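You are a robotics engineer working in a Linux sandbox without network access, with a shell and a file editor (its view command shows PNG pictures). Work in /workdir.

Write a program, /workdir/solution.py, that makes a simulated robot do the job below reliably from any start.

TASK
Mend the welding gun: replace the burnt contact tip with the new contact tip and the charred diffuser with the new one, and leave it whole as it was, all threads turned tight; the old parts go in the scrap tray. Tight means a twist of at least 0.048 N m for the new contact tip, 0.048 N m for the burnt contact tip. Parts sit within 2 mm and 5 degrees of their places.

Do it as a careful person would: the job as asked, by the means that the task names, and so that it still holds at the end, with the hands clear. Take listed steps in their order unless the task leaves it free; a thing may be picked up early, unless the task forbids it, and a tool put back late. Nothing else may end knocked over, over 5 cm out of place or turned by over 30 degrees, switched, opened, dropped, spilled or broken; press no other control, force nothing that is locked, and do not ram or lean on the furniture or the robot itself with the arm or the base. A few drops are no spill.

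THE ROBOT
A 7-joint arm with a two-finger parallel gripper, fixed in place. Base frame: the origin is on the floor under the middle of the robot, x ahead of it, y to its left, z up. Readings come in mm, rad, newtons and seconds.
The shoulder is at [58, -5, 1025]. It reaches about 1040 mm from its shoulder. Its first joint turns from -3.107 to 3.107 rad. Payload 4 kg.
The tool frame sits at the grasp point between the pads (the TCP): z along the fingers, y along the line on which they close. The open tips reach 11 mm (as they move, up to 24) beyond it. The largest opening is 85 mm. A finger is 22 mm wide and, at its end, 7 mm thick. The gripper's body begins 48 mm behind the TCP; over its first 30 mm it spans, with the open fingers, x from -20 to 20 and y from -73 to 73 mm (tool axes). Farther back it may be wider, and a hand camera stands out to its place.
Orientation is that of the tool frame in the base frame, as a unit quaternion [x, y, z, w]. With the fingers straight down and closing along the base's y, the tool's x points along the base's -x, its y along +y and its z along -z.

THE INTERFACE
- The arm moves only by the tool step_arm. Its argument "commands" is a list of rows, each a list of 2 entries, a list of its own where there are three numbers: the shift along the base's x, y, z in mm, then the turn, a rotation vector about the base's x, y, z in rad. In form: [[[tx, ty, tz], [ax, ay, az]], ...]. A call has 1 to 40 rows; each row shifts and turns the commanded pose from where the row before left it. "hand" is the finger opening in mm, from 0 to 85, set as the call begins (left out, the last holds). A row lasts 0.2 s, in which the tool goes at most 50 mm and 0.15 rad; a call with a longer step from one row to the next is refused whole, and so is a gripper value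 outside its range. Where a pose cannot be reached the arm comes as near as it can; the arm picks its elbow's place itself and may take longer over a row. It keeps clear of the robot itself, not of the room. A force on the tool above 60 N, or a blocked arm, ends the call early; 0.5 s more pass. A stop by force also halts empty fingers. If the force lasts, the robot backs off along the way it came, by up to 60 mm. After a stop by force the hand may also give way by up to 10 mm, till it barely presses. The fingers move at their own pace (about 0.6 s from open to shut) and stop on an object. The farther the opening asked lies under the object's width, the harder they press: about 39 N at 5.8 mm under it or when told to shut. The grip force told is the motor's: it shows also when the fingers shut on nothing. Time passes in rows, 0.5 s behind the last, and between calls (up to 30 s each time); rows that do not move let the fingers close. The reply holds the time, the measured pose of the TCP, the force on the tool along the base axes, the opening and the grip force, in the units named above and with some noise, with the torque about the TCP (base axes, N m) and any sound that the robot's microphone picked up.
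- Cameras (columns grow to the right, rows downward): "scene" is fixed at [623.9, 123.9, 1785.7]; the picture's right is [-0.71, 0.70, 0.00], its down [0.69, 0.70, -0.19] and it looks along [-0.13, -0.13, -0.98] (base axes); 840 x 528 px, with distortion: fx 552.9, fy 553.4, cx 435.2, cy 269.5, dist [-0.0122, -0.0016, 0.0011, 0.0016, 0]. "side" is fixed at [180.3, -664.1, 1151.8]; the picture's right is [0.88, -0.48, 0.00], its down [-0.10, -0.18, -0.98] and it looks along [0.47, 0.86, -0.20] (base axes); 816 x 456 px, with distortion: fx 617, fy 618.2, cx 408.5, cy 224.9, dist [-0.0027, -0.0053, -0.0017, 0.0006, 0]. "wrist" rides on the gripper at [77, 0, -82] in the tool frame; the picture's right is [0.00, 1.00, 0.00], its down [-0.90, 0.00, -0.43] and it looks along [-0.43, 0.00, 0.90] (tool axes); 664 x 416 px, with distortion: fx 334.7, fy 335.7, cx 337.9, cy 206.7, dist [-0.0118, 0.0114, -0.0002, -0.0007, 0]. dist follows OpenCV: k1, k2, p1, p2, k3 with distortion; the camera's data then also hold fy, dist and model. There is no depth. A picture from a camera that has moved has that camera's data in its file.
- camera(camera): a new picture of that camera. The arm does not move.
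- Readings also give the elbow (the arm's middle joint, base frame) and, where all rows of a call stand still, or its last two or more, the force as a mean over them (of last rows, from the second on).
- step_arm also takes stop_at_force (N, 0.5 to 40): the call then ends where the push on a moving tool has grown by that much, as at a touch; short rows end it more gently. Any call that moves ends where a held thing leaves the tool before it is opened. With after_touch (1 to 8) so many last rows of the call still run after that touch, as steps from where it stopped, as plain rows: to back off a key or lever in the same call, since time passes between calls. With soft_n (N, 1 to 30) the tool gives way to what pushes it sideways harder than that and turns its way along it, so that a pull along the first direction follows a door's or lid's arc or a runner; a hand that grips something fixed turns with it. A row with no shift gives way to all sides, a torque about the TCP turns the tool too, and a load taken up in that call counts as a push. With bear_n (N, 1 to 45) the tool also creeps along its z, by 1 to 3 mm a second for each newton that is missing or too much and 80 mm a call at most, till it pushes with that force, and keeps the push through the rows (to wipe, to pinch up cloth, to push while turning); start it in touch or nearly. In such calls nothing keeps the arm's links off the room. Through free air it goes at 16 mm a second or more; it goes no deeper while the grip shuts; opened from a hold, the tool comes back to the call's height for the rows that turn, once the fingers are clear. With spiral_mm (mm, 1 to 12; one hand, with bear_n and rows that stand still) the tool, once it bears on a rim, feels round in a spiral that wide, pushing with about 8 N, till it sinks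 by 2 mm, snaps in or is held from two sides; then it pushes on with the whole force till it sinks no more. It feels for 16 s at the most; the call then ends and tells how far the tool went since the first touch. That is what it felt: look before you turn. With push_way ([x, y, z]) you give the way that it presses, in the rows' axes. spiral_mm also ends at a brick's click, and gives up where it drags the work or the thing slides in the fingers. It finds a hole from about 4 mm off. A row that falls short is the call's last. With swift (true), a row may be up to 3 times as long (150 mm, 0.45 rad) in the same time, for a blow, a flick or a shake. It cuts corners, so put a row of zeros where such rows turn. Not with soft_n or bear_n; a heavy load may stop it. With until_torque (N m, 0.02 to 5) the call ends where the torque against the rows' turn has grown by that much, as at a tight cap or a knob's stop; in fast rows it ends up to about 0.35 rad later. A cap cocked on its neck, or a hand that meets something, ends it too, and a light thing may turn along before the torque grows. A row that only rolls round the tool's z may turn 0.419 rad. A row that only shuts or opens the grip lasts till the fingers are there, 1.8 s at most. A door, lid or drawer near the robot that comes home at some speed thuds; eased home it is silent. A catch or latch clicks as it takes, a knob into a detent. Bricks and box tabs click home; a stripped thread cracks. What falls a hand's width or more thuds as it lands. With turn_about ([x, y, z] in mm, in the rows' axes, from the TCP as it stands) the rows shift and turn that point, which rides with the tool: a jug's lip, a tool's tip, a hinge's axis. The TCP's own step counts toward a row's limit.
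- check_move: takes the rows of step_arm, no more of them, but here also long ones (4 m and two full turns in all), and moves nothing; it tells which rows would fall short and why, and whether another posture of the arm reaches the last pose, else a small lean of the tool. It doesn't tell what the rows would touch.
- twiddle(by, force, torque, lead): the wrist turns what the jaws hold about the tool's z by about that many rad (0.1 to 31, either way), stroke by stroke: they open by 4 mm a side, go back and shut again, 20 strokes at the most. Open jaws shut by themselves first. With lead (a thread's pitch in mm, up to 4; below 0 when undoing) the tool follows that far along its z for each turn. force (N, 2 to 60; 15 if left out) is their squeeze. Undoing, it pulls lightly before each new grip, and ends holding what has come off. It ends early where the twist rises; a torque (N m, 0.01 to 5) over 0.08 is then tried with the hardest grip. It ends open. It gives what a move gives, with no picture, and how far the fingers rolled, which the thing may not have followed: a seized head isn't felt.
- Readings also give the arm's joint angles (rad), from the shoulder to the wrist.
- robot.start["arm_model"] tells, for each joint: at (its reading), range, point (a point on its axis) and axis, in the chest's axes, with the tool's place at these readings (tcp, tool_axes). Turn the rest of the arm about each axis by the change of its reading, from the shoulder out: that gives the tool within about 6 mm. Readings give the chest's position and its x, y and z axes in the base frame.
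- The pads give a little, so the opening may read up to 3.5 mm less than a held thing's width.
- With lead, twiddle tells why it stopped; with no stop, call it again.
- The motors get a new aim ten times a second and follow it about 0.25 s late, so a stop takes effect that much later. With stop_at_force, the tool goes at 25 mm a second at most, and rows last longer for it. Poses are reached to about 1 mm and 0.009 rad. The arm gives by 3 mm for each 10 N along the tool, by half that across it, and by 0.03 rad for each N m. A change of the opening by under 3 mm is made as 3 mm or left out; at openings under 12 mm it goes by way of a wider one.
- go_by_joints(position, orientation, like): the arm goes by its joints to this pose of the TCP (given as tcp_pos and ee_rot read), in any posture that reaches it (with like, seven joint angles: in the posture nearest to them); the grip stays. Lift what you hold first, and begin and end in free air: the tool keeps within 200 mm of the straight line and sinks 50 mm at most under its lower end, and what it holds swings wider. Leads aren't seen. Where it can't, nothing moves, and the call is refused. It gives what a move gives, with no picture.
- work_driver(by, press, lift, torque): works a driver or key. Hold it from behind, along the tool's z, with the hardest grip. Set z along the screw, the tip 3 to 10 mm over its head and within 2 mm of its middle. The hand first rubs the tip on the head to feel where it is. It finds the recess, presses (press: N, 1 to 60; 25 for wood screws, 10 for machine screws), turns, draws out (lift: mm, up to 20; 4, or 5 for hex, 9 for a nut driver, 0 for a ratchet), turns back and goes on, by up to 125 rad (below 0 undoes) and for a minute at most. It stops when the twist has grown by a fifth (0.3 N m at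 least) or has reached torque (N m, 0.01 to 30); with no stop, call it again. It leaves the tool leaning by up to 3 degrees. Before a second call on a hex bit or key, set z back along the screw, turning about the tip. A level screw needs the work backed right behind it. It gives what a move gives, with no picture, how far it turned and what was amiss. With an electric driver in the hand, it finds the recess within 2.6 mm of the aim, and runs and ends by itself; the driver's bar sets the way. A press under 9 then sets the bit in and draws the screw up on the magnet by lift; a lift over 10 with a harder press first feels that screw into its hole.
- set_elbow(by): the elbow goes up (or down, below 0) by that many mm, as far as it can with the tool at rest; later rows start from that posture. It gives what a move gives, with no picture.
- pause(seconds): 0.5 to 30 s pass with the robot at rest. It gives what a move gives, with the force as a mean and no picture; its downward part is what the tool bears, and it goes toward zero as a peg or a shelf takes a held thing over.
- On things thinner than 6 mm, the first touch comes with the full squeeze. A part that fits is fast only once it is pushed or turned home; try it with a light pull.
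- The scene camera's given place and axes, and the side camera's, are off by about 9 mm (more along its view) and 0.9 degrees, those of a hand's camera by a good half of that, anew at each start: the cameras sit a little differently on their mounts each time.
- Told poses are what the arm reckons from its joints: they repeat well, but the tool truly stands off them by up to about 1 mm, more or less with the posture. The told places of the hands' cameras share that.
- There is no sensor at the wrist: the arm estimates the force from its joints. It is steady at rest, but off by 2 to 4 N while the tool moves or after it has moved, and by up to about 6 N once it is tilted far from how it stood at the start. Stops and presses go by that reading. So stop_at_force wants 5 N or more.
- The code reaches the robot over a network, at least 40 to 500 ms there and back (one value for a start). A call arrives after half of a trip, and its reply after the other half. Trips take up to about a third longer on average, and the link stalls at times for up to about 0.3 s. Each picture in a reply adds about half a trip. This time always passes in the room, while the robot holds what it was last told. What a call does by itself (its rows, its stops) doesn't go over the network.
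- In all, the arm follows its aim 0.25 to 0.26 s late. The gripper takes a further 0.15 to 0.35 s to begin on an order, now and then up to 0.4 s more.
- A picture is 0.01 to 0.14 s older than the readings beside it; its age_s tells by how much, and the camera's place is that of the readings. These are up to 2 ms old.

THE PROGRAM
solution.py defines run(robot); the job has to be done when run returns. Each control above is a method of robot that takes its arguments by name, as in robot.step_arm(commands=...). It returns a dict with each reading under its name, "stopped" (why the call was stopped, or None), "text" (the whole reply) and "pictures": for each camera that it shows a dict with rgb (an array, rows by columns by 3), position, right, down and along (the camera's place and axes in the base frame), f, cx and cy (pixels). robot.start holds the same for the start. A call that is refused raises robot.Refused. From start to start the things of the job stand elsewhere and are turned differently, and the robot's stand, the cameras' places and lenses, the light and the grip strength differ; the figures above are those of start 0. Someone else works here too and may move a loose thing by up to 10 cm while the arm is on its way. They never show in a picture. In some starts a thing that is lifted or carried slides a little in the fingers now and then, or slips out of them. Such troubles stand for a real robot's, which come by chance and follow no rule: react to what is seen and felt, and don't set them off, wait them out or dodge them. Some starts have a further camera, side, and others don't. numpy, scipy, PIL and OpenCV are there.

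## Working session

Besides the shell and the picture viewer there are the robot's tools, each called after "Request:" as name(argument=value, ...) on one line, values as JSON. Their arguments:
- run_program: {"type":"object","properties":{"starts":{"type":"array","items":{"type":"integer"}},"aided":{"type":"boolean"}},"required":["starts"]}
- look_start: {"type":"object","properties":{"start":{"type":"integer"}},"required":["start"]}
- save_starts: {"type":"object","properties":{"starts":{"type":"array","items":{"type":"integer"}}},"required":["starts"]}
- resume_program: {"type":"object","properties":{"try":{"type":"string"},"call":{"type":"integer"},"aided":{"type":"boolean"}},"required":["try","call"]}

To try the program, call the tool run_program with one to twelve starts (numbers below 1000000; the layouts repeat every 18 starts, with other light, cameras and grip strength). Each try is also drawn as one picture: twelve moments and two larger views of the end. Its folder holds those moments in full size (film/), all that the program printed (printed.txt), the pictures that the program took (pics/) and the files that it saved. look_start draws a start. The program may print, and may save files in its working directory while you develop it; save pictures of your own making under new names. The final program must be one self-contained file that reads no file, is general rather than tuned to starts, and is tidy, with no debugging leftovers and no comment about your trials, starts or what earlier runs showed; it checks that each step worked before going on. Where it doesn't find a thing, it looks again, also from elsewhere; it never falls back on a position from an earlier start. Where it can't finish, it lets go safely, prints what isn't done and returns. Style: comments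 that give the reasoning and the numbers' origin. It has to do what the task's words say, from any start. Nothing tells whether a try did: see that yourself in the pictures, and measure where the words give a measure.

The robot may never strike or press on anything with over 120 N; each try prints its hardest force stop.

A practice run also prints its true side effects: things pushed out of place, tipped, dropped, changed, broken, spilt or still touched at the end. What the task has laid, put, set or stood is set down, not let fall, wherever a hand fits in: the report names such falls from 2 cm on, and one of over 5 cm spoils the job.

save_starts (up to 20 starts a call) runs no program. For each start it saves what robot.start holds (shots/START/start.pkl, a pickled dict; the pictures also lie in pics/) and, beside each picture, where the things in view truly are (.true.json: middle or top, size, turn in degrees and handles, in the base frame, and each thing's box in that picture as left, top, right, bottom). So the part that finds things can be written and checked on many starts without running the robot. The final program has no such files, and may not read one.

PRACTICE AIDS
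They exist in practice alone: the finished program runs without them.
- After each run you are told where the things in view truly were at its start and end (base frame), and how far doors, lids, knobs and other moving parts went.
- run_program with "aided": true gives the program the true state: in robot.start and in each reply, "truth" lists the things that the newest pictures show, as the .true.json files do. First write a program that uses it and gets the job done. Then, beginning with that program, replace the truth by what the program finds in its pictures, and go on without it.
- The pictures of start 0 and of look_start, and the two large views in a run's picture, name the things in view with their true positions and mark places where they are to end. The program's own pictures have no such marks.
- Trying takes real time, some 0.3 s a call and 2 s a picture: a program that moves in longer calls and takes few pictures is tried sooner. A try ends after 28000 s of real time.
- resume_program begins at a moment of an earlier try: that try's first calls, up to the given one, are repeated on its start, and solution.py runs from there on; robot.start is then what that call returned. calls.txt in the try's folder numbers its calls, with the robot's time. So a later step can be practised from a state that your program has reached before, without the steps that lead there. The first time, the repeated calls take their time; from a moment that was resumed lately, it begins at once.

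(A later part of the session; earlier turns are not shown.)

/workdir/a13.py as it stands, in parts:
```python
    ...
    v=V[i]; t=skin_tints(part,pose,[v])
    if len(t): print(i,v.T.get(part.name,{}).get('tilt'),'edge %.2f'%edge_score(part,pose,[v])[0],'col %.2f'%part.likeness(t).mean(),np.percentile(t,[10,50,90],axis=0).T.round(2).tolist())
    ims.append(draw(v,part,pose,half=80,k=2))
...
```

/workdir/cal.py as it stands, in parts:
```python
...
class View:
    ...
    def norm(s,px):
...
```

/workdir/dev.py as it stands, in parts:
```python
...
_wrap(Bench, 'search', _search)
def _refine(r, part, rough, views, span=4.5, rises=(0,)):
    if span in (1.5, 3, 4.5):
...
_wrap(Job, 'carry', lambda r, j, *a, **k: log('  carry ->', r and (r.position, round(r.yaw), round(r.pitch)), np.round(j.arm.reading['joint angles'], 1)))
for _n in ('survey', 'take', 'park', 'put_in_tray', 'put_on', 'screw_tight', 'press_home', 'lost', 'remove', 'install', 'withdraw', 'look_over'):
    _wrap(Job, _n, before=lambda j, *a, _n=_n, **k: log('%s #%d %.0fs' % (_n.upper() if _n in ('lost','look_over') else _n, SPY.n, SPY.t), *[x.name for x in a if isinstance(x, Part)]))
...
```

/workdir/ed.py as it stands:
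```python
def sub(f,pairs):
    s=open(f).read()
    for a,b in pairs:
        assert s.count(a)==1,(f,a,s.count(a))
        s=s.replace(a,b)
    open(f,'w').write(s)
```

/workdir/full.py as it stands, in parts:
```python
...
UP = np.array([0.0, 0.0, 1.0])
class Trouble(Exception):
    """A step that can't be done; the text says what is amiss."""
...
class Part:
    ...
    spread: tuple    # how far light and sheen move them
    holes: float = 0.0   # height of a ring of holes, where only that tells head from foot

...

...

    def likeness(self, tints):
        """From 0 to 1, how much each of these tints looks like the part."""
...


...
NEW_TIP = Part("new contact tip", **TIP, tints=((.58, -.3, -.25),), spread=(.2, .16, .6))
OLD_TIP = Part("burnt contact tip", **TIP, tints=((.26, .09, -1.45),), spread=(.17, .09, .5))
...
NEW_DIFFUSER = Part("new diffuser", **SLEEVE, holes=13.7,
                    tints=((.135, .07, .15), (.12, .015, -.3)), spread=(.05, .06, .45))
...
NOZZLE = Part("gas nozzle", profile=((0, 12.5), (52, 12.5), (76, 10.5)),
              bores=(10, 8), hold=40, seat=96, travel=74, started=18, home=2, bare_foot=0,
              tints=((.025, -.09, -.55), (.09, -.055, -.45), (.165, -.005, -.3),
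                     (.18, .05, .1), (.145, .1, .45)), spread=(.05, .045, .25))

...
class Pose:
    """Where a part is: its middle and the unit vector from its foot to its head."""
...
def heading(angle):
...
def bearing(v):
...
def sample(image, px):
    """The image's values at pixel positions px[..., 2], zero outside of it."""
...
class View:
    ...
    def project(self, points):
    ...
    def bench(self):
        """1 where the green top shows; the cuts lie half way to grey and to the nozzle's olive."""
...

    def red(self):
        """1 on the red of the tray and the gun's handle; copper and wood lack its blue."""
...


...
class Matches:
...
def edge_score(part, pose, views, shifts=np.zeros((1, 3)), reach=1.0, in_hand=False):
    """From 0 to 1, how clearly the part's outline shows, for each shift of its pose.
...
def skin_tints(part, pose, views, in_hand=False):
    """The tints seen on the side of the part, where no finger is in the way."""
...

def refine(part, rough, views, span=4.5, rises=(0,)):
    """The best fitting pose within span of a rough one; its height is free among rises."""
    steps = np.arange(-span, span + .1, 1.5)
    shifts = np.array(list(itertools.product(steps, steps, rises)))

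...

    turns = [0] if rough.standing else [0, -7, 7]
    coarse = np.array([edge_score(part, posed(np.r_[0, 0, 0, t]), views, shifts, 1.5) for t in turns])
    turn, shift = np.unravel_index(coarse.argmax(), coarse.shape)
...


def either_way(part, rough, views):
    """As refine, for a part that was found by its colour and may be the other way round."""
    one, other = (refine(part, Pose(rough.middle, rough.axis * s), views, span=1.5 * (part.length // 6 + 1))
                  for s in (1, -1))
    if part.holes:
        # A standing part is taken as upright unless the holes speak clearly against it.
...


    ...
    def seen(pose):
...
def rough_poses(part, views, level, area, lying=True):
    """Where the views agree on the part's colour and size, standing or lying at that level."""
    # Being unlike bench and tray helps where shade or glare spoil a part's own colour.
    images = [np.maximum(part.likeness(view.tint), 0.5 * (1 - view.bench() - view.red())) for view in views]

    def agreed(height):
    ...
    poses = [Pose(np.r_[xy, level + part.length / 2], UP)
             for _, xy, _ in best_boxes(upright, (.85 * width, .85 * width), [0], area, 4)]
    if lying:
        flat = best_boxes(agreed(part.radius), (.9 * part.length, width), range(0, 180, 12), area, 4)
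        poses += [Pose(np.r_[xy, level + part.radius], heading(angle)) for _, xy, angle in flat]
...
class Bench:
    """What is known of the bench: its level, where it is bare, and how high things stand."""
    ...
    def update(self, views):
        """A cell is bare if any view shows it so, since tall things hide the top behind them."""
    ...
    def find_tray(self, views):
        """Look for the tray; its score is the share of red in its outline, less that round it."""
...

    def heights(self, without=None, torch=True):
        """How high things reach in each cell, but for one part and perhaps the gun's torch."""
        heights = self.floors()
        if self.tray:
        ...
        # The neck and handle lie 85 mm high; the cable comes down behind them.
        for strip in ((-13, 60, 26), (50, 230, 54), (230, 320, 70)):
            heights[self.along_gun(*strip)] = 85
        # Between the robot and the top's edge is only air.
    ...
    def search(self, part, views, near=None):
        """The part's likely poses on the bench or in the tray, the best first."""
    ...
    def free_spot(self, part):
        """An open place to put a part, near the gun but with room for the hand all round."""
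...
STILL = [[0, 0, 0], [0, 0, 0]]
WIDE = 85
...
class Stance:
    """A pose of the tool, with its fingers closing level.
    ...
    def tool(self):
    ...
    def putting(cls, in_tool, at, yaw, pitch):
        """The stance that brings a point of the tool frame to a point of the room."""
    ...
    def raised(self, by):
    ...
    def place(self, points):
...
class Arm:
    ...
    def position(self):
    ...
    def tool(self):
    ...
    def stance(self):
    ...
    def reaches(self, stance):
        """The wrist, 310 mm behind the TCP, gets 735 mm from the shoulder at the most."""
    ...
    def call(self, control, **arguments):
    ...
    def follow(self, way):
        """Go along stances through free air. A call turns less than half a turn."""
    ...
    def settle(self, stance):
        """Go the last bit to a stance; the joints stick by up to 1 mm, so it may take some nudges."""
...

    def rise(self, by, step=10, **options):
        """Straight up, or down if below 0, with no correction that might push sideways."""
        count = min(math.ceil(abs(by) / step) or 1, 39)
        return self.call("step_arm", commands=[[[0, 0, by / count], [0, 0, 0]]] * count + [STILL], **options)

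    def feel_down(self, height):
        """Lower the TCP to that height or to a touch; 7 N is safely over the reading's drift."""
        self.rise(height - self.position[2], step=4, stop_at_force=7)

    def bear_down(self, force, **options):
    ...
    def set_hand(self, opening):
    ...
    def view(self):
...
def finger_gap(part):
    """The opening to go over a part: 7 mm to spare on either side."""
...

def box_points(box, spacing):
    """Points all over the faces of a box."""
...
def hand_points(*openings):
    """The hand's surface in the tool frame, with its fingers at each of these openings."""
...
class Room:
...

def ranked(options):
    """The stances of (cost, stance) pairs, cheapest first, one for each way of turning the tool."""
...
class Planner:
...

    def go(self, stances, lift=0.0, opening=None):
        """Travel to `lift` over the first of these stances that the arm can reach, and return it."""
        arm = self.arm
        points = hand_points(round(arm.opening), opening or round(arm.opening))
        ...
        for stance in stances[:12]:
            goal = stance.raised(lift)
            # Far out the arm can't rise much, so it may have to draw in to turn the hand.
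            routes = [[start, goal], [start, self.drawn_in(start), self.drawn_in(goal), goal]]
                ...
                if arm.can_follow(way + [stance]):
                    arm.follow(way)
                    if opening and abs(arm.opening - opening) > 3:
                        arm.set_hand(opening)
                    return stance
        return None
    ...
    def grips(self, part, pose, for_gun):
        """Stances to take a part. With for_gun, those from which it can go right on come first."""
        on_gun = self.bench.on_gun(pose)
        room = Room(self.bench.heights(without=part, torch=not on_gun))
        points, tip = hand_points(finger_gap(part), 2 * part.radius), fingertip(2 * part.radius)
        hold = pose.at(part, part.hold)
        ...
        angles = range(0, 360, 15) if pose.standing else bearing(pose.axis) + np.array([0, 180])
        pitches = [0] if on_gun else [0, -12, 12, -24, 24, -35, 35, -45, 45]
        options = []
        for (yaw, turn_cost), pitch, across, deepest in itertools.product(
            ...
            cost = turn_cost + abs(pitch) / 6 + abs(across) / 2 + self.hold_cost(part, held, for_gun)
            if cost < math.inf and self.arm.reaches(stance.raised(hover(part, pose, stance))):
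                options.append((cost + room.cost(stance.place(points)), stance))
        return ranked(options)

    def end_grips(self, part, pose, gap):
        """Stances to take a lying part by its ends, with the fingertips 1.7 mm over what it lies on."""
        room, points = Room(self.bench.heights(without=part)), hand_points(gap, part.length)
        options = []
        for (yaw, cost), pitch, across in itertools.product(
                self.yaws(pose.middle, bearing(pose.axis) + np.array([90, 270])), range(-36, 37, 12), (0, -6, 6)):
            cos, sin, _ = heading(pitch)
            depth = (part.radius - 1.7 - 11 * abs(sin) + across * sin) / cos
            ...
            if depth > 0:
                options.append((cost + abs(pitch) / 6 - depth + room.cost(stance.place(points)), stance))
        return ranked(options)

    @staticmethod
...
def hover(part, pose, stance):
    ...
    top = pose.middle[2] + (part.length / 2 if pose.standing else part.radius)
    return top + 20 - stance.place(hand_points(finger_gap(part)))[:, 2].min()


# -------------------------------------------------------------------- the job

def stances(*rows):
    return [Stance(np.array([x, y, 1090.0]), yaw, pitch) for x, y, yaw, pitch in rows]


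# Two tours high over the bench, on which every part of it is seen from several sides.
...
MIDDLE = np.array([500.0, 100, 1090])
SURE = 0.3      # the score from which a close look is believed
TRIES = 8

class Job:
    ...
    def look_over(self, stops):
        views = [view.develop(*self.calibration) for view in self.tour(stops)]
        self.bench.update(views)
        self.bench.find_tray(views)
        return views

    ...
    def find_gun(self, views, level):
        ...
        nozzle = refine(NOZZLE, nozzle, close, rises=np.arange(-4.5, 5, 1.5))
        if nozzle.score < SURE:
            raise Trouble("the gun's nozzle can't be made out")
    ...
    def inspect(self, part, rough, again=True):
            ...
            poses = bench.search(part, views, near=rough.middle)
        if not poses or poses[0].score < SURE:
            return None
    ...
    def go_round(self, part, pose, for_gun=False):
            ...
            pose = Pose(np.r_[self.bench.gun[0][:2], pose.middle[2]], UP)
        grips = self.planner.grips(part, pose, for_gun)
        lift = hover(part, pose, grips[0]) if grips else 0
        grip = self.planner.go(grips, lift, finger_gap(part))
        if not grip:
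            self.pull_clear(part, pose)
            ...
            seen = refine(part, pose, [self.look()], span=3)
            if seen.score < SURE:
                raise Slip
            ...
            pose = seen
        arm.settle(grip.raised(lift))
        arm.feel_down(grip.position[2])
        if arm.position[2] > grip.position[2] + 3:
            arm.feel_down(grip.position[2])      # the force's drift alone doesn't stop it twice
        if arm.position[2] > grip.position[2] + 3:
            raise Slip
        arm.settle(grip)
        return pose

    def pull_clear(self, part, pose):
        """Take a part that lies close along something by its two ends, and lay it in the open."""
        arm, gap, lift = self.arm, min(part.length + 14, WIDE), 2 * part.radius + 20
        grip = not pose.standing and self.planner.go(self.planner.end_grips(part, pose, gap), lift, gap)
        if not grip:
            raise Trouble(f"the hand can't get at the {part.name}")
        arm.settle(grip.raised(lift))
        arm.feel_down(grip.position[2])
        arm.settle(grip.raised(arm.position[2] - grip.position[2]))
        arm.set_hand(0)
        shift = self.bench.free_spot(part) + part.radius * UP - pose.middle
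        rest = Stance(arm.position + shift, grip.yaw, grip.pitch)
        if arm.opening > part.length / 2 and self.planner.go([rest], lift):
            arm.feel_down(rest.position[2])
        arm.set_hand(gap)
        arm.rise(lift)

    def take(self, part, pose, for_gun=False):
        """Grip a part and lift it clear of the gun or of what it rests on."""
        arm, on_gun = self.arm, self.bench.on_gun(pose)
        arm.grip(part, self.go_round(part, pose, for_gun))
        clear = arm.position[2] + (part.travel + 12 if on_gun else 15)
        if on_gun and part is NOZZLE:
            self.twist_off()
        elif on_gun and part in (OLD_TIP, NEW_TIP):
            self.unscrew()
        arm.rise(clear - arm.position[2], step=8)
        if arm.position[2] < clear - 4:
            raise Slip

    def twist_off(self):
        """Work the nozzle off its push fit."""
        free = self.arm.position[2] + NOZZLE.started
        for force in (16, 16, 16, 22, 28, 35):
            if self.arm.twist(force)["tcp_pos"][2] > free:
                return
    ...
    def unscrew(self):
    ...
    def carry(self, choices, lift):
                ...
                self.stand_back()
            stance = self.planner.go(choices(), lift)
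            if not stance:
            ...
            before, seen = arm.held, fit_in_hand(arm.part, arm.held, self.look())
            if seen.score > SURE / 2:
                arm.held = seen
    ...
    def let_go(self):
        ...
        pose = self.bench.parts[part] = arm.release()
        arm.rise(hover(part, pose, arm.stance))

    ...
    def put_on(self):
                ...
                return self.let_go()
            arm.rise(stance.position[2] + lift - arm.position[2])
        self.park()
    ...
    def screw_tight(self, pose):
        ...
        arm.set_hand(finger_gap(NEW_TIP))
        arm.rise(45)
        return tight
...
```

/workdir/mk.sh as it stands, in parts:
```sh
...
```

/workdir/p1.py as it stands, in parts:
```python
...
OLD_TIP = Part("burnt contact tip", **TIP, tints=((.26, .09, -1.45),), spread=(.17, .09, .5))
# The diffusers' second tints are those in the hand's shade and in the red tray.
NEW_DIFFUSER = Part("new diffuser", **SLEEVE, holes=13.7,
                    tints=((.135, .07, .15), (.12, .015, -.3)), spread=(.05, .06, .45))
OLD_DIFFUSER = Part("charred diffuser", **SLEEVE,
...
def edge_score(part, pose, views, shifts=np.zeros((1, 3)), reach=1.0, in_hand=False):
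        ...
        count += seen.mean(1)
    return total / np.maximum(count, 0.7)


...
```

View /workdir/v/a.png

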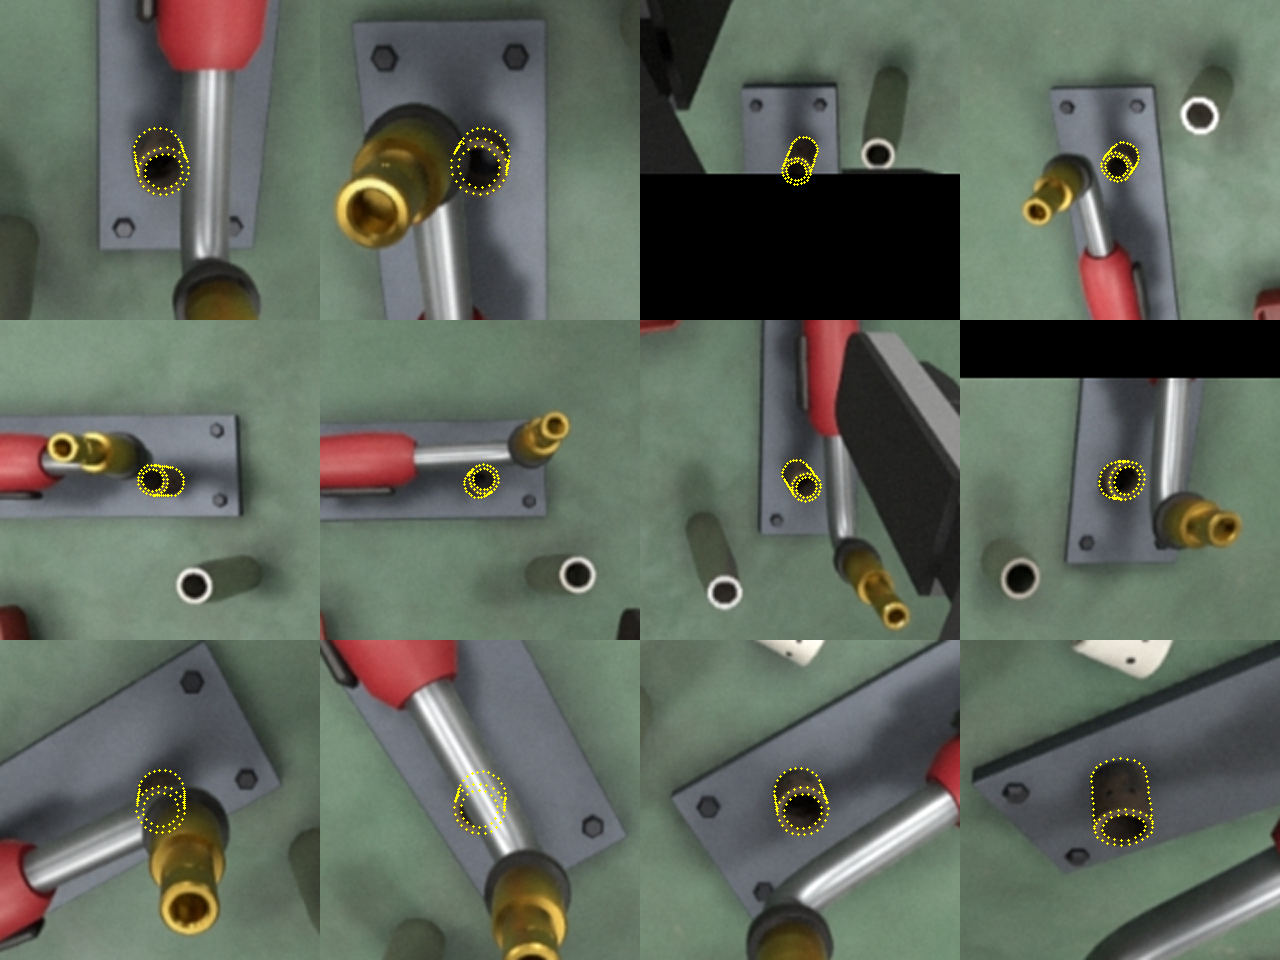

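```bash
cd /workdir && cat > a14.py <<'E'
from rv import *
ims=[]
for d in ('025_start37','024_start34','024_start30','021_start25','025_start45'):
    R,V=loadrec('runs/'+d); lv,(g,a),_=R['bench']
    pts=np.array([g+heading(a)*u+heading(a+90)*w+8*UP for u in (-20,0,20,40,60) for w in (-25,25)])
    t=np.concatenate([sample(v.tint,v.project(pts))[sample(v.clear,v.project(pts))>.99] for v in V if not v.r['part']])
    print(d,np.percentile(t,[15,50,85],axis=0).T.round(2).tolist(),np.percentile(t[:,1]-t[:,0],[10,20,30,50,85]).round(2))
for d in sorted(glob.glob('runs/02[145]_*')):
    R=pickle.load(open(d+'/rec.pkl','rb')); prev=None
    for L in R['log']:
        if L[0]=='search' and L[6] is not None:
            T=[t for r in R['rec'][:L[2][-1]+1] for t in r['truth'] or [] if t['name']=='scrap tray' and 'centre' in t]
            if not T: continue
            T=T[-1]; e=np.linalg.norm(L[6][0][:2]-T['centre'][:2]); ea=abs((L[6][1]-T['yaw']+90)%180-90)
            if (e>7 or ea>7) and prev!=(e,ea): print(d,L[2],L[6],T['centre'],T['yaw']); prev=(e,ea)
E
python3 a14.py
```

```text
025_start37 [[0.1, 0.11, 0.14], [0.16, 0.22, 0.22], [-0.65, -0.04, 0.16]] [0.01 0.05 0.08 0.1  0.12]
024_start34 [[0.09, 0.1, 0.12], [0.17, 0.2, 0.21], [-0.48, 0.0, 0.17]] [0.02 0.06 0.09 0.1  0.11]
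024_start30 [[0.09, 0.1, 0.12], [0.14, 0.19, 0.2], [-0.56, 0.02, 0.19]] [0.02 0.05 0.07 0.1  0.11]
021_start25 [[0.09, 0.1, 0.11], [0.15, 0.2, 0.21], [-0.56, -0.07, 0.18]] [-0.    0.06  0.09  0.1   0.11]
025_start45 [[0.09, 0.1, 0.13], [0.15, 0.2, 0.21], [-0.54, 0.01, 0.17]] [-0.08  0.05  0.08  0.1   0.11]
runs/021_start21 [14, 15] (array([558.  , 450.  , 740.25]), 60) [564.0, 454.0, 754.0] -118.0
runs/021_start21 [18, 19] (array([556.  , 450.  , 740.25]), 60) [564.0, 454.0, 754.0] -118.0
runs/021_start21 [34, 35] (array([554.  , 462.  , 740.25]), 60) [564.0, 454.0, 754.0] -118.0
runs/021_start21 [44, 45] (array([558.  , 450.  , 740.25]), 60) [564.0, 454.0, 754.0] -118.0
runs/021_start21 [46, 47] (array([558.  , 448.  , 740.25]), 60) [564.0, 454.0, 754.0] -118.0
runs/021_start22 [18, 19] (array([544.  , 450.  , 740.38]), 110) [549.0, 457.0, 754.0] -70.0
runs/021_start22 [50, 51] (array([546.  , 450.  , 740.38]), 110) [549.0, 457.0, 754.0] -70.0
runs/021_start22 [52, 53] (array([544.  , 450.  , 740.38]), 110) [549.0, 457.0, 754.0] -70.0
runs/021_start23 [18, 19] (array([482.  , 446.  , 741.03]), 85) [481.0, 454.0, 754.0] -94.0
runs/021_start23 [47, 48] (array([474.  , 446.  , 741.03]), 85) [481.0, 454.0, 754.0] -94.0
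runs/021_start24 [18, 19] (array([440.  , 168.  , 740.29]), 110) [446.0, 172.0, 754.0] -70.0
runs/021_start24 [26, 27] (array([438.  , 184.  , 740.29]), 110) [446.0, 172.0, 754.0] -70.0
runs/021_start24 [34, 35] (array([440.  , 180.  , 740.29]), 110) [446.0, 172.0, 754.0] -70.0
runs/021_start25 [14, 15] (array([384.  , 248.  , 741.26]), 75) [388.0, 257.0, 754.0] -102.0
runs/021_start25 [18, 19] (array([388.  , 248.  , 741.26]), 80) [388.0, 257.0, 754.0] -102.0
runs/021_start25 [35, 36] (array([382.  , 266.  , 741.26]), 80) [388.0, 257.0, 754.0] -102.0
runs/021_start25 [43, 44] (array([382.  , 252.  , 741.26]), 75) [388.0, 257.0, 754.0] -102.0
runs/021_start26 [18, 19] (array([446. , 330. , 740.2]), 105) [450.0, 336.0, 754.0] -77.0
runs/021_start26 [42, 43] (array([448. , 328. , 740.2]), 105) [450.0, 336.0, 754.0] -77.0
runs/021_start27 [14, 15] (array([484.  , 300.  , 740.06]), 75) [488.0, 306.0, 754.0] -107.0
runs/021_start28 [18, 19] (array([532. , 370. , 740.8]), 110) [536.0, 376.0, 754.0] -71.0
runs/021_start29 [34, 35] (array([476.  , 322.  , 740.21]), 110) [483.0, 308.0, 754.0] -69.0
runs/021_start31 [14, 15] (array([472.  , 300.  , 739.28]), 70) [479.0, 304.0, 754.0] -108.0
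runs/021_start31 [18, 19] (array([476.  , 296.  , 739.28]), 70) [479.0, 304.0, 754.0] -108.0
runs/021_start31 [36, 37] (array([468.  , 314.  , 739.28]), 70) [479.0, 304.0, 754.0] -108.0
runs/021_start35 [18, 19] (array([556.  , 350.  , 739.97]), 95) [563.0, 351.0, 754.0] -83.0
runs/024_start23 [18, 19] (array([482. , 446. , 740.4]), 85) [481.0, 454.0, 754.0] -94.0
runs/024_start30 [14, 15] (array([568.  , 360.  , 740.93]), 55) [573.0, 365.0, 754.0] -123.0
runs/024_start30 [18, 19] (array([566.  , 358.  , 740.93]), 60) [573.0, 365.0, 754.0] -123.0
runs/024_start30 [34, 35] (array([562.  , 370.  , 740.93]), 55) [573.0, 365.0, 754.0] -123.0
runs/024_start30 [42, 43] (array([568.  , 360.  , 740.93]), 55) [573.0, 365.0, 754.0] -123.0
runs/024_start30 [44, 45] (array([570.  , 354.  , 740.93]), 55) [573.0, 365.0, 754.0] -123.0
runs/024_start31 [18, 19] (array([468.  , 296.  , 739.63]), 70) [479.0, 304.0, 754.0] -108.0
runs/024_start31 [34, 35] (array([470.  , 314.  , 739.63]), 75) [479.0, 304.0, 754.0] -108.0
runs/024_start31 [42, 43] (array([470.  , 300.  , 739.63]), 70) [479.0, 304.0, 754.0] -108.0
runs/024_start32 [18, 19] (array([462.  , 202.  , 739.95]), 75) [465.0, 211.0, 754.0] -105.0
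runs/024_start32 [34, 35] (array([458.  , 216.  , 739.95]), 75) [465.0, 211.0, 754.0] -105.0
runs/024_start33 [18, 19] (array([428.  , 278.  , 739.86]), 115) [432.0, 285.0, 754.0] -67.0
runs/024_start33 [38, 39] (array([426.  , 290.  , 739.86]), 115) [432.0, 285.0, 754.0] -67.0
runs/024_start33 [46, 47] (array([430.  , 278.  , 739.86]), 115) [432.0, 285.0, 754.0] -67.0
runs/024_start33 [48, 49] (array([428.  , 278.  , 739.86]), 115) [432.0, 285.0, 754.0] -67.0
runs/024_start34 [45, 46] (array([470.  , 412.  , 740.43]), 125) [474.0, 418.0, 754.0] -54.0
runs/024_start35 [18, 19] (array([564.  , 344.  , 740.44]), 95) [563.0, 351.0, 754.0] -83.0
runs/024_start35 [44, 45] (array([562.  , 336.  , 740.44]), 95) [563.0, 351.0, 754.0] -83.0
runs/025_start37 [58, 59] (array([464.  , 334.  , 740.88]), 0) [473.0, 341.0, 754.0] -82.0
runs/025_start38 [9, 10] (array([380.  , 388.  , 739.77]), 105) [391.0, 339.0, 754.0] -80.0
runs/025_start39 [12, 13] (array([562.  , 446.  , 740.66]), 60) [564.0, 454.0, 754.0] -118.0
runs/025_start39 [14, 15] (array([560.  , 448.  , 740.66]), 65) [564.0, 454.0, 754.0] -118.0
runs/025_start41 [17, 18] (array([476.  , 446.  , 739.73]), 90) [481.0, 454.0, 754.0] -94.0
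runs/025_start41 [21, 22] (array([476.  , 446.  , 739.73]), 85) [481.0, 454.0, 754.0] -94.0
runs/025_start42 [15, 16] (array([440.  , 176.  , 739.55]), 110) [446.0, 172.0, 754.0] -70.0
runs/025_start43 [14, 15] (array([386.  , 250.  , 740.07]), 80) [388.0, 257.0, 754.0] -102.0
runs/025_start44 [22, 23] (array([450.  , 312.  , 740.67]), 0) [450.0, 336.0, 754.0] -77.0
runs/025_start45 [12, 13] (array([488.  , 298.  , 739.76]), 75) [487.0, 306.0, 754.0] -107.0
runs/025_start45 [16, 17] (array([488.  , 300.  , 739.76]), 75) [487.0, 307.0, 754.0] -107.0
runs/025_start45 [32, 33] (array([478.  , 314.  , 739.76]), 75) [487.0, 307.0, 754.0] -107.0
runs/025_start45 [35, 36] (array([478.  , 314.  , 739.76]), 75) [488.0, 307.0, 754.0] -107.0
```

```bash
cd /workdir && python3 - <<'E'
from ed import sub
sub('p1.py',[
("""    holes: float = 0.0 ""","""    sure: float = 0.3    # the score from which a close look is believed; look-alikes reach 2/3 of it
    holes: float = 0.0 """),
("""                     (.18, .05, .1), (.145, .1, .45)), spread=(.05, .045, .25))""",
"""                     (.18, .05, .1), (.145, .1, .45)), spread=(.05, .045, .25), sure=0.26)"""),
("""    def red(self):""","""    def backdrop(self):
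        \"\"\"1 on all that a part may lie on: the top, the tray and the gun's bluish plate.\"\"\"
        red, blue, _ = cv2.split(cv2.blur(self.tint, (3, 3)))
        return np.maximum.reduce([self.bench(), self.red(), np.float32(blue - red > .05)])

    def red(self):"""),
])
sub('p2.py',[
("""def refine(part, rough, views, span=4.5, rises=(0,)):
    \"\"\"The best fitting pose within span of a rough one; its height is free among rises.\"\"\"
""","""def refine(part, rough, views, span=4.5, rises=(0,), turns=(0, -7, 7)):
    \"\"\"The best fitting pose within span of a rough one, near one of these rises and turns.\"\"\"
"""),
("""    turns = [0] if rough.standing else [0, -7, 7]
""","""    turns = [0] if rough.standing else turns
"""),
("""    one, other = (refine(part, Pose(rough.middle, rough.axis * s), views, span=1.5 * (part.length // 6 + 1))
                  for s in (1, -1))
""","""    # A lying diffuser is nearly square from above, so its colour says nothing of its turn.
    turns = range(-90, 90, 12) if part.length < 3 * part.radius else (0, -7, 7)
    one = refine(part, rough, views, span=1.5 * (part.length // 6 + 1), turns=turns)
    other = refine(part, Pose(one.middle, -one.axis), views, span=6)
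"""),
("""    # Being unlike bench and tray helps where shade or glare spoil a part's own colour.
    images = [np.maximum(part.likeness(view.tint), 0.5 * (1 - view.bench() - view.red())) for view in views]
""","""    # Being unlike the backdrop helps where shade or glare spoil a part's own colour.
    images = [np.maximum(part.likeness(view.tint), 0.4 * (1 - view.backdrop())) for view in views]
"""),
("[0], area, 4)]","[0], area, 5)]"),("range(0, 180, 12), area, 4)","range(0, 180, 12), area, 5)"),
("""    def heights(self, without=None, torch=True):
        \"\"\"How high things reach in each cell, but for one part and perhaps the gun's torch.\"\"\"
""","""    def heights(self, without=None, torch=True, neck=True):
        \"\"\"How high things reach in each cell, but for one part and perhaps the gun's torch and neck.\"\"\"
"""),
("""        for strip in ((-13, 60, 26), (50, 230, 54), (230, 320, 70)):
""","""        for strip in [(50, 230, 54), (230, 320, 70)] + neck * [(-13, 50, 26)]:
"""),
])
sub('p3.py',[
("""    def rise(self, by, step=10, **options):
        \"\"\"Straight up, or down if below 0, with no correction that might push sideways.\"\"\"
        count = min(math.ceil(abs(by) / step) or 1, 39)
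        return self.call("step_arm", commands=[[[0, 0, by / count], [0, 0, 0]]] * count + [STILL], **options)

    def feel_down(self, height):
        \"\"\"Lower the TCP to that height or to a touch; 7 N is safely over the reading's drift.\"\"\"
        self.rise(height - self.position[2], step=4, stop_at_force=7)
""","""    def shift(self, by, step=8, **options):
        \"\"\"A straight move, with no correction that might push sideways.\"\"\"
        count = min(math.ceil(np.linalg.norm(by) / step) or 1, 39)
        self.call("step_arm", commands=[[(by / count).tolist(), [0, 0, 0]]] * count + [STILL], **options)

    def feel_down(self, height, way=UP):
        \"\"\"Lower the TCP along a line to that height or to a touch; 7 N is over the reading's drift.\"\"\"
        self.shift((height - self.position[2]) * way / way[2], step=4, stop_at_force=7)
"""),
("""def ranked(options):""","""class Passage:
    \"\"\"Judges grips that the hand comes to along its own axis, which may lead under the gun's neck.\"\"\"

    def __init__(self, bench, part, pose):
        self.part, self.pose = part, pose
        self.low = Room(bench.heights(part, torch=False, neck=False))
        self.high = Room(bench.heights(part, torch=not bench.on_gun(pose)))
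        self.ceiling = bench.level + 52      # the neck's underside is 65 mm up

    def cost(self, grip, hand):
        points = grip.place(hand)
        return max(self.low.cost(points), self.high.cost(points[points[:, 2] > self.ceiling]),
                   self.high.cost(poised(self.part, self.pose, grip).place(hand)))


def ranked(options):"""),
("""    def go(self, stances, lift=0.0, opening=None):
        \"\"\"Travel to `lift` over the first of these stances that the arm can reach, and return it.\"\"\"
""","""    def go(self, stances, before=lambda stance: stance, opening=None):
        \"\"\"Travel to the place `before` the first of these stances that can be reached, and return it.\"\"\"
"""),
("""            goal = stance.raised(lift)
""","""            goal = before(stance)
"""),
("""                    arm.follow(way)
                    if opening and abs(arm.opening - opening) > 3:
                        arm.set_hand(opening)
""","""                    if opening and opening < arm.opening - 3:     # it travels with the narrower hand
                        arm.set_hand(opening)
                    arm.follow(way)
                    if opening and opening > arm.opening + 3:
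                        arm.set_hand(opening)
"""),
("""        on_gun = self.bench.on_gun(pose)
        room = Room(self.bench.heights(without=part, torch=not on_gun))
""","""        on_gun, passage = self.bench.on_gun(pose), Passage(self.bench, part, pose)
"""),
("""            if cost < math.inf and self.arm.reaches(stance.raised(hover(part, pose, stance))):
                options.append((cost + room.cost(stance.place(points)), stance))
""","""            if cost < math.inf and self.arm.reaches(poised(part, pose, stance)):
                options.append((cost + passage.cost(stance, points), stance))
"""),
("""        room, points = Room(self.bench.heights(without=part)), hand_points(gap, part.length)
        options = []
        for (yaw, cost), pitch, across in itertools.product(
                self.yaws(pose.middle, bearing(pose.axis) + np.array([90, 270])), range(-36, 37, 12), (0, -6, 6)):
""","""        passage, points = Passage(self.bench, part, pose), hand_points(gap, part.length)
        yaws, options = self.yaws(pose.middle, bearing(pose.axis) + np.array([90, 270])), []
        for (yaw, cost), pitch, across in itertools.product(yaws, PITCHES, (0, -4, 4, -8, 8)):
"""),
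("""                options.append((cost + abs(pitch) / 6 - depth + room.cost(stance.place(points)), stance))
        return ranked(options)
""","""                options.append((cost + abs(pitch) / 6 - depth + passage.cost(stance, points), stance))
        return ranked(options)

    def end_rests(self, part, pose, grip, gap):
        \"\"\"Stances that lay a part in the open, as it lay when it was taken by its ends.\"\"\"
        room, spot = Room(self.bench.heights(without=part)), self.bench.free_spot(part) + part.radius * UP
        rests = [(cost, Stance.putting((pose.middle - grip.position) @ grip.tool, spot, yaw, grip.pitch))
                 for yaw, cost in self.yaws(spot)]
        points = hand_points(gap, part.length)
        return ranked((cost + room.cost(rest.place(points)), rest) for cost, rest in rests)
"""),
("""        pitches = [0] if on_gun else [0, -12, 12, -24, 24, -35, 35, -45, 45]
""","""        pitches = [0] if on_gun else PITCHES
"""),
("""def box_points(box, spacing):""","""PITCHES = (0, -12, 12, -24, 24, -35, 35, -45, 45)     # beyond these the camera meets the bench


def box_points(box, spacing):"""),
("""    return top + 20 - stance.place(hand_points(finger_gap(part)))[:, 2].min()
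""","""    return top + 20 - stance.place(hand_points(finger_gap(part)))[:, 2].min()


def poised(part, pose, grip):
    \"\"\"Where the hand waits on its own axis before a grip; leaning, it is also clear of the gun's neck.\"\"\"
    cos, sin, _ = heading(grip.pitch)
    back = hover(part, pose, grip) / cos + 25 * abs(sin)
    return Stance(grip.position - back * grip.tool[:, 2], grip.yaw, grip.pitch)
"""),
("""SURE = 0.3      # the score from which a close look is believed
""",""),
("if nozzle.score < SURE:","if nozzle.score < NOZZLE.sure:"),
("""        bench.update(views)
        bench.find_tray(views)
        if bench.on_gun(rough):""","""        bench.update(views)
        if bench.on_gun(rough):"""),
("poses[0].score < SURE:","poses[0].score < part.sure:"),
("""        grips = self.planner.grips(part, pose, for_gun)
        lift = hover(part, pose, grips[0]) if grips else 0
        grip = self.planner.go(grips, lift, finger_gap(part))
""","""        grip = self.planner.go(self.planner.grips(part, pose, for_gun),
                               functools.partial(poised, part, pose), finger_gap(part))
"""),
("if seen.score < SURE:","if seen.score < 0.8 * part.sure:"),
("""        arm.settle(grip.raised(lift))
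        arm.feel_down(grip.position[2])
        if arm.position[2] > grip.position[2] + 3:
            arm.feel_down(grip.position[2])      # the force's drift alone doesn't stop it twice
        if arm.position[2] > grip.position[2] + 3:
            raise Slip
        arm.settle(grip)
        return pose
""","""        self.reach_in(poised(part, pose, grip), grip)
        return pose

    def reach_in(self, start, grip):
        \"\"\"Feel along the hand's axis to a grip, and back out if something is in the way.\"\"\"
        arm = self.arm
        arm.settle(start)
        for _ in range(2):      # the force's drift alone doesn't stop it twice
            arm.feel_down(grip.position[2], way=grip.tool[:, 2])
            if arm.position[2] < grip.position[2] + 3:
                return arm.settle(grip)
        arm.shift(start.position - arm.position)
        raise Slip
"""),
("if seen.score > SURE / 2:","if seen.score > arm.part.sure / 2:"),
("stance = self.planner.go(choices(), lift)","stance = self.planner.go(choices(), lambda stance: stance.raised(lift))"),
("arm.rise(hover(part, pose, arm.stance))","arm.shift(hover(part, pose, arm.stance) * UP)"),
("arm.rise(stance.position[2] + lift - arm.position[2])","arm.shift((stance.position[2] + lift - arm.position[2]) * UP)"),
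("arm.rise(45)","arm.shift(45 * UP)"),
])
s=open('p3.py').read()
a=s.index("    def pull_clear(self, part, pose):"); b=s.index("    def twist_off(self):")
s=s[:a]+'''    def pull_clear(self, part, pose):
        """Take a part that lies close along something by its two ends, and lay it in the open."""
        arm, planner, gap = self.arm, self.planner, min(part.length + 14, WIDE)
        before = functools.partial(poised, part, pose)
        grip = not pose.standing and planner.go(planner.end_grips(part, pose, gap), before, gap)
        if not grip:
            raise Trouble(f"the hand can't get at the {part.name}")
        self.reach_in(before(grip), grip)
        arm.set_hand(0)
        arm.shift(before(grip).position - grip.position)
        rest = arm.opening > part.length / 2 and planner.go(planner.end_rests(part, pose, grip, gap),
                                                            lambda stance: stance.raised(20))
        if rest:
            arm.feel_down(rest.position[2])
        else:
            self.reach_in(before(grip), grip)
        arm.set_hand(gap)
        arm.shift(before(grip).position - grip.position)

    def take(self, part, pose, for_gun=False):
        """Grip a part and draw it clear of the gun or of what it rests on."""
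        arm, on_gun = self.arm, self.bench.on_gun(pose)
        arm.grip(part, self.go_round(part, pose, for_gun))
        if not on_gun:
            return arm.shift(poised(part, pose, arm.stance).position - arm.position)
        clear = arm.position[2] + part.travel + 12
        if part is NOZZLE:
            self.twist_off()
        elif part in (OLD_TIP, NEW_TIP):
            self.unscrew()
        arm.shift((clear - arm.position[2]) * UP)
        if arm.position[2] < clear - 4:
            raise Slip

'''+s[b:]
open('p3.py','w').write(s)
sub('dev.py',[("def _refine(r, part, rough, views, span=4.5, rises=(0,)):","def _refine(r, part, rough, views, span=4.5, rises=(0,), turns=0):"),
("'lost', 'remove'","'lost', 'pull_clear', 'remove'")])
E
sh mk.sh xd.py; grep -n "SURE\|\.rise(" full.py; python3 -m pyflakes full.py 2>&1 | head
cat > t4.py <<'E'
"""Replay the searches of recorded runs with the present code."""
from rv import *
import sys
from multiprocessing import Pool
def one(d):
    R,V=loadrec(d); out=[]; b=None
    for L in R['log']:
        if L[0]!='search' or not L[2]: continue
        part=PARTS[L[1]]; vs=[V[i] for i in L[2]]
        if b is None: b=Bench(V[:6],L[4])
        b.level,b.gun,b.tray=L[4:7]; b.update(vs)
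        T=[v.T[part.name] for v in V[:L[2][-1]+1] if part.name in v.T]
        T2=[v.T[part.name] for v in V[L[2][0]:] if part.name in v.T]
        T=(T2 or T)[0]; c=np.array(T['centre'])
        if L[3] is not None and np.linalg.norm(c[:2]-L[3][:2])>110: c=None
        P=b.search(part,vs,L[3]); 
        e=np.linalg.norm(P[0].middle-c) if P and c is not None else -1
        old=np.linalg.norm(L[7][0][0]-c) if L[7] and c is not None else -1
        s=P[0].score if P else 0
        flag='' if (0<=e<3.5 and s>part.sure+.03) or (e<0 and s<part.sure-.03) else '<<<'
        if flag or old>3.5: out.append('%s %s %s n%d true %s t%s err %.1f s %.2f | old %.1f %.2f %s'%(d[5:],part.name,L[2][0],len(vs),T['centre'],T['tilt'],e,s,old,L[7][0][2] if L[7] else 0,flag))
    return out
if __name__=='__main__':
    ds=[d for pat in sys.argv[1:] for d in sorted(glob.glob('runs/%s*'%pat))]
    with Pool(2) as P:
        for o in P.imap(one,ds):
            for l in o: print(l)
E
time OMP_NUM_THREADS=1 python3 t4.py 025 024_start36 024_start34
```

```text
python3.13: No module named pyflakes
025_start37 charred diffuser 15 n2 true [620.0, 166.0, 759.0] t0 err 1.2 s 0.38 | old 152.4 0.12 
025_start37 charred diffuser 17 n6 true [620.0, 166.0, 759.0] t0 err 1.3 s 0.43 | old 193.4 0.19 
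025_start37 charred diffuser 25 n7 true [620.0, 166.0, 759.0] t0 err 0.9 s 0.36 | old 194.2 0.18 
025_start37 new diffuser 39 n2 true [563.0, 194.0, 750.0] t90 err 0.4 s 0.34 | old 4.8 0.24 
025_start37 new diffuser 41 n6 true [563.0, 194.0, 750.0] t90 err 1.2 s 0.34 | old 4.5 0.32 
025_start38 new diffuser 0 n6 true [578.0, 32.0, 751.0] t0 err 541.9 s 0.44 | old 532.6 0.37 <<<
025_start45 gas nozzle 35 n2 true [466.0, 183.0, 753.0] t90 err -1.0 s 0.31 | old -1.0 0.27 <<<
real	1m25.861s
user	2m30.415s
sys	0m7.560s
```

```bash
cd /workdir; cat > a15.py <<'E'
from rv import *
part=NEW_DIFFUSER; ims=[]
R,V=loadrec('runs/025_start37')
pose=Pose(np.array([562.7,194.4,750.4]),heading(32))
for i in (39,40,47,48,49):
    v=V[i]; t=skin_tints(part,pose,[v])
    if len(t): print(i,'edge %.2f'%edge_score(part,pose,[v])[0],'col %.2f'%part.likeness(t).mean(),np.percentile(t,[10,50,90],axis=0).T.round(2).tolist())
    ims.append(draw(v,part,pose,half=50,k=2))
R,V=loadrec('runs/025_start38'); b=Bench(V[:6],R['bench'][0]); b.gun=R['bench'][1]; b.find_tray(V[:6])
P=b.search(part,V[:6]); print([(p.middle.round().tolist(),p.standing,round(p.score,2)) for p in P])
for p in (P[0],Pose(np.array([578,32,751.]),UP)):
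    print([round(float(edge_score(part,p,[v])[0]),2) for v in V[:6]],[len(skin_tints(part,p,[v])) for v in V[:6]])
    ims+=[draw(v,part,p,half=50,k=2) for v in V[:5]]
mont(ims,'v/a.png',5)
E
python3 a15.py
```

```text
39 edge 0.56 col 0.35 [[0.14, 0.15, 0.18], [0.09, 0.11, 0.11], [0.62, 0.73, 0.77]]
40 edge 0.52 col 0.45 [[0.17, 0.17, 0.18], [0.08, 0.09, 0.1], [0.42, 0.62, 0.68]]
47 edge 0.53 col 0.45 [[0.14, 0.17, 0.18], [0.08, 0.1, 0.12], [0.2, 0.64, 0.75]]
48 edge 0.60 col 0.36 [[0.15, 0.17, 0.17], [0.08, 0.11, 0.12], [0.54, 0.69, 0.73]]
49 edge 0.48 col 0.57 [[0.17, 0.17, 0.18], [0.07, 0.09, 0.1], [-0.14, 0.29, 0.61]]
[([686.0, -499.0, 749.0], np.False_, np.float64(0.44)), ([557.0, -508.0, 749.0], np.False_, np.float64(0.37)), ([578.0, 31.0, 751.0], np.True_, np.float64(0.36)), ([732.0, 375.0, 749.0], np.False_, np.float64(0.28)), ([578.0, 32.0, 749.0], np.False_, np.float64(0.25)), ([692.0, -27.0, 749.0], np.False_, np.float64(0.25)), ([730.0, 376.0, 751.0], np.True_, np.float64(0.24)), ([691.0, -28.0, 751.0], np.True_, np.float64(0.21)), ([553.0, -498.0, 751.0], np.True_, np.float64(0.19)), ([545.0, -503.0, 751.0], np.True_, np.float64(0.17))]
[0.38, 0.0, 0.0, 0.09, 0.0, 0.0] [14, 0, 0, 0, 0, 0]
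[0.43, 0.17, 0.43, 0.48, 0.49, 0.4] [35, 35, 35, 35, 35, 35]
```

```bash
cd /workdir && python3 - <<'E'
from ed import sub
sub('p1.py',[
("""# The diffusers' second tints are those in the hand's shade and in the red tray.
""","""# The diffusers' further tints are those in the hand's shade, lying face up, and in the red tray.
"""),
("tints=((.135, .07, .15), (.12, .015, -.3)),","tints=((.135, .07, .15), (.12, .015, -.3), (.165, .1, .55)),"),
("""    return total / np.maximum(count, 0.7)
""","""    # An outline that only a few of the views show counts for less.
    return total / np.maximum(count, 0.7 * math.sqrt(len(views) or 1))
"""),
])
E
sh mk.sh xd.py; python3 -c "import solution"; rm -f log.txt
```

```text
(no output)
```

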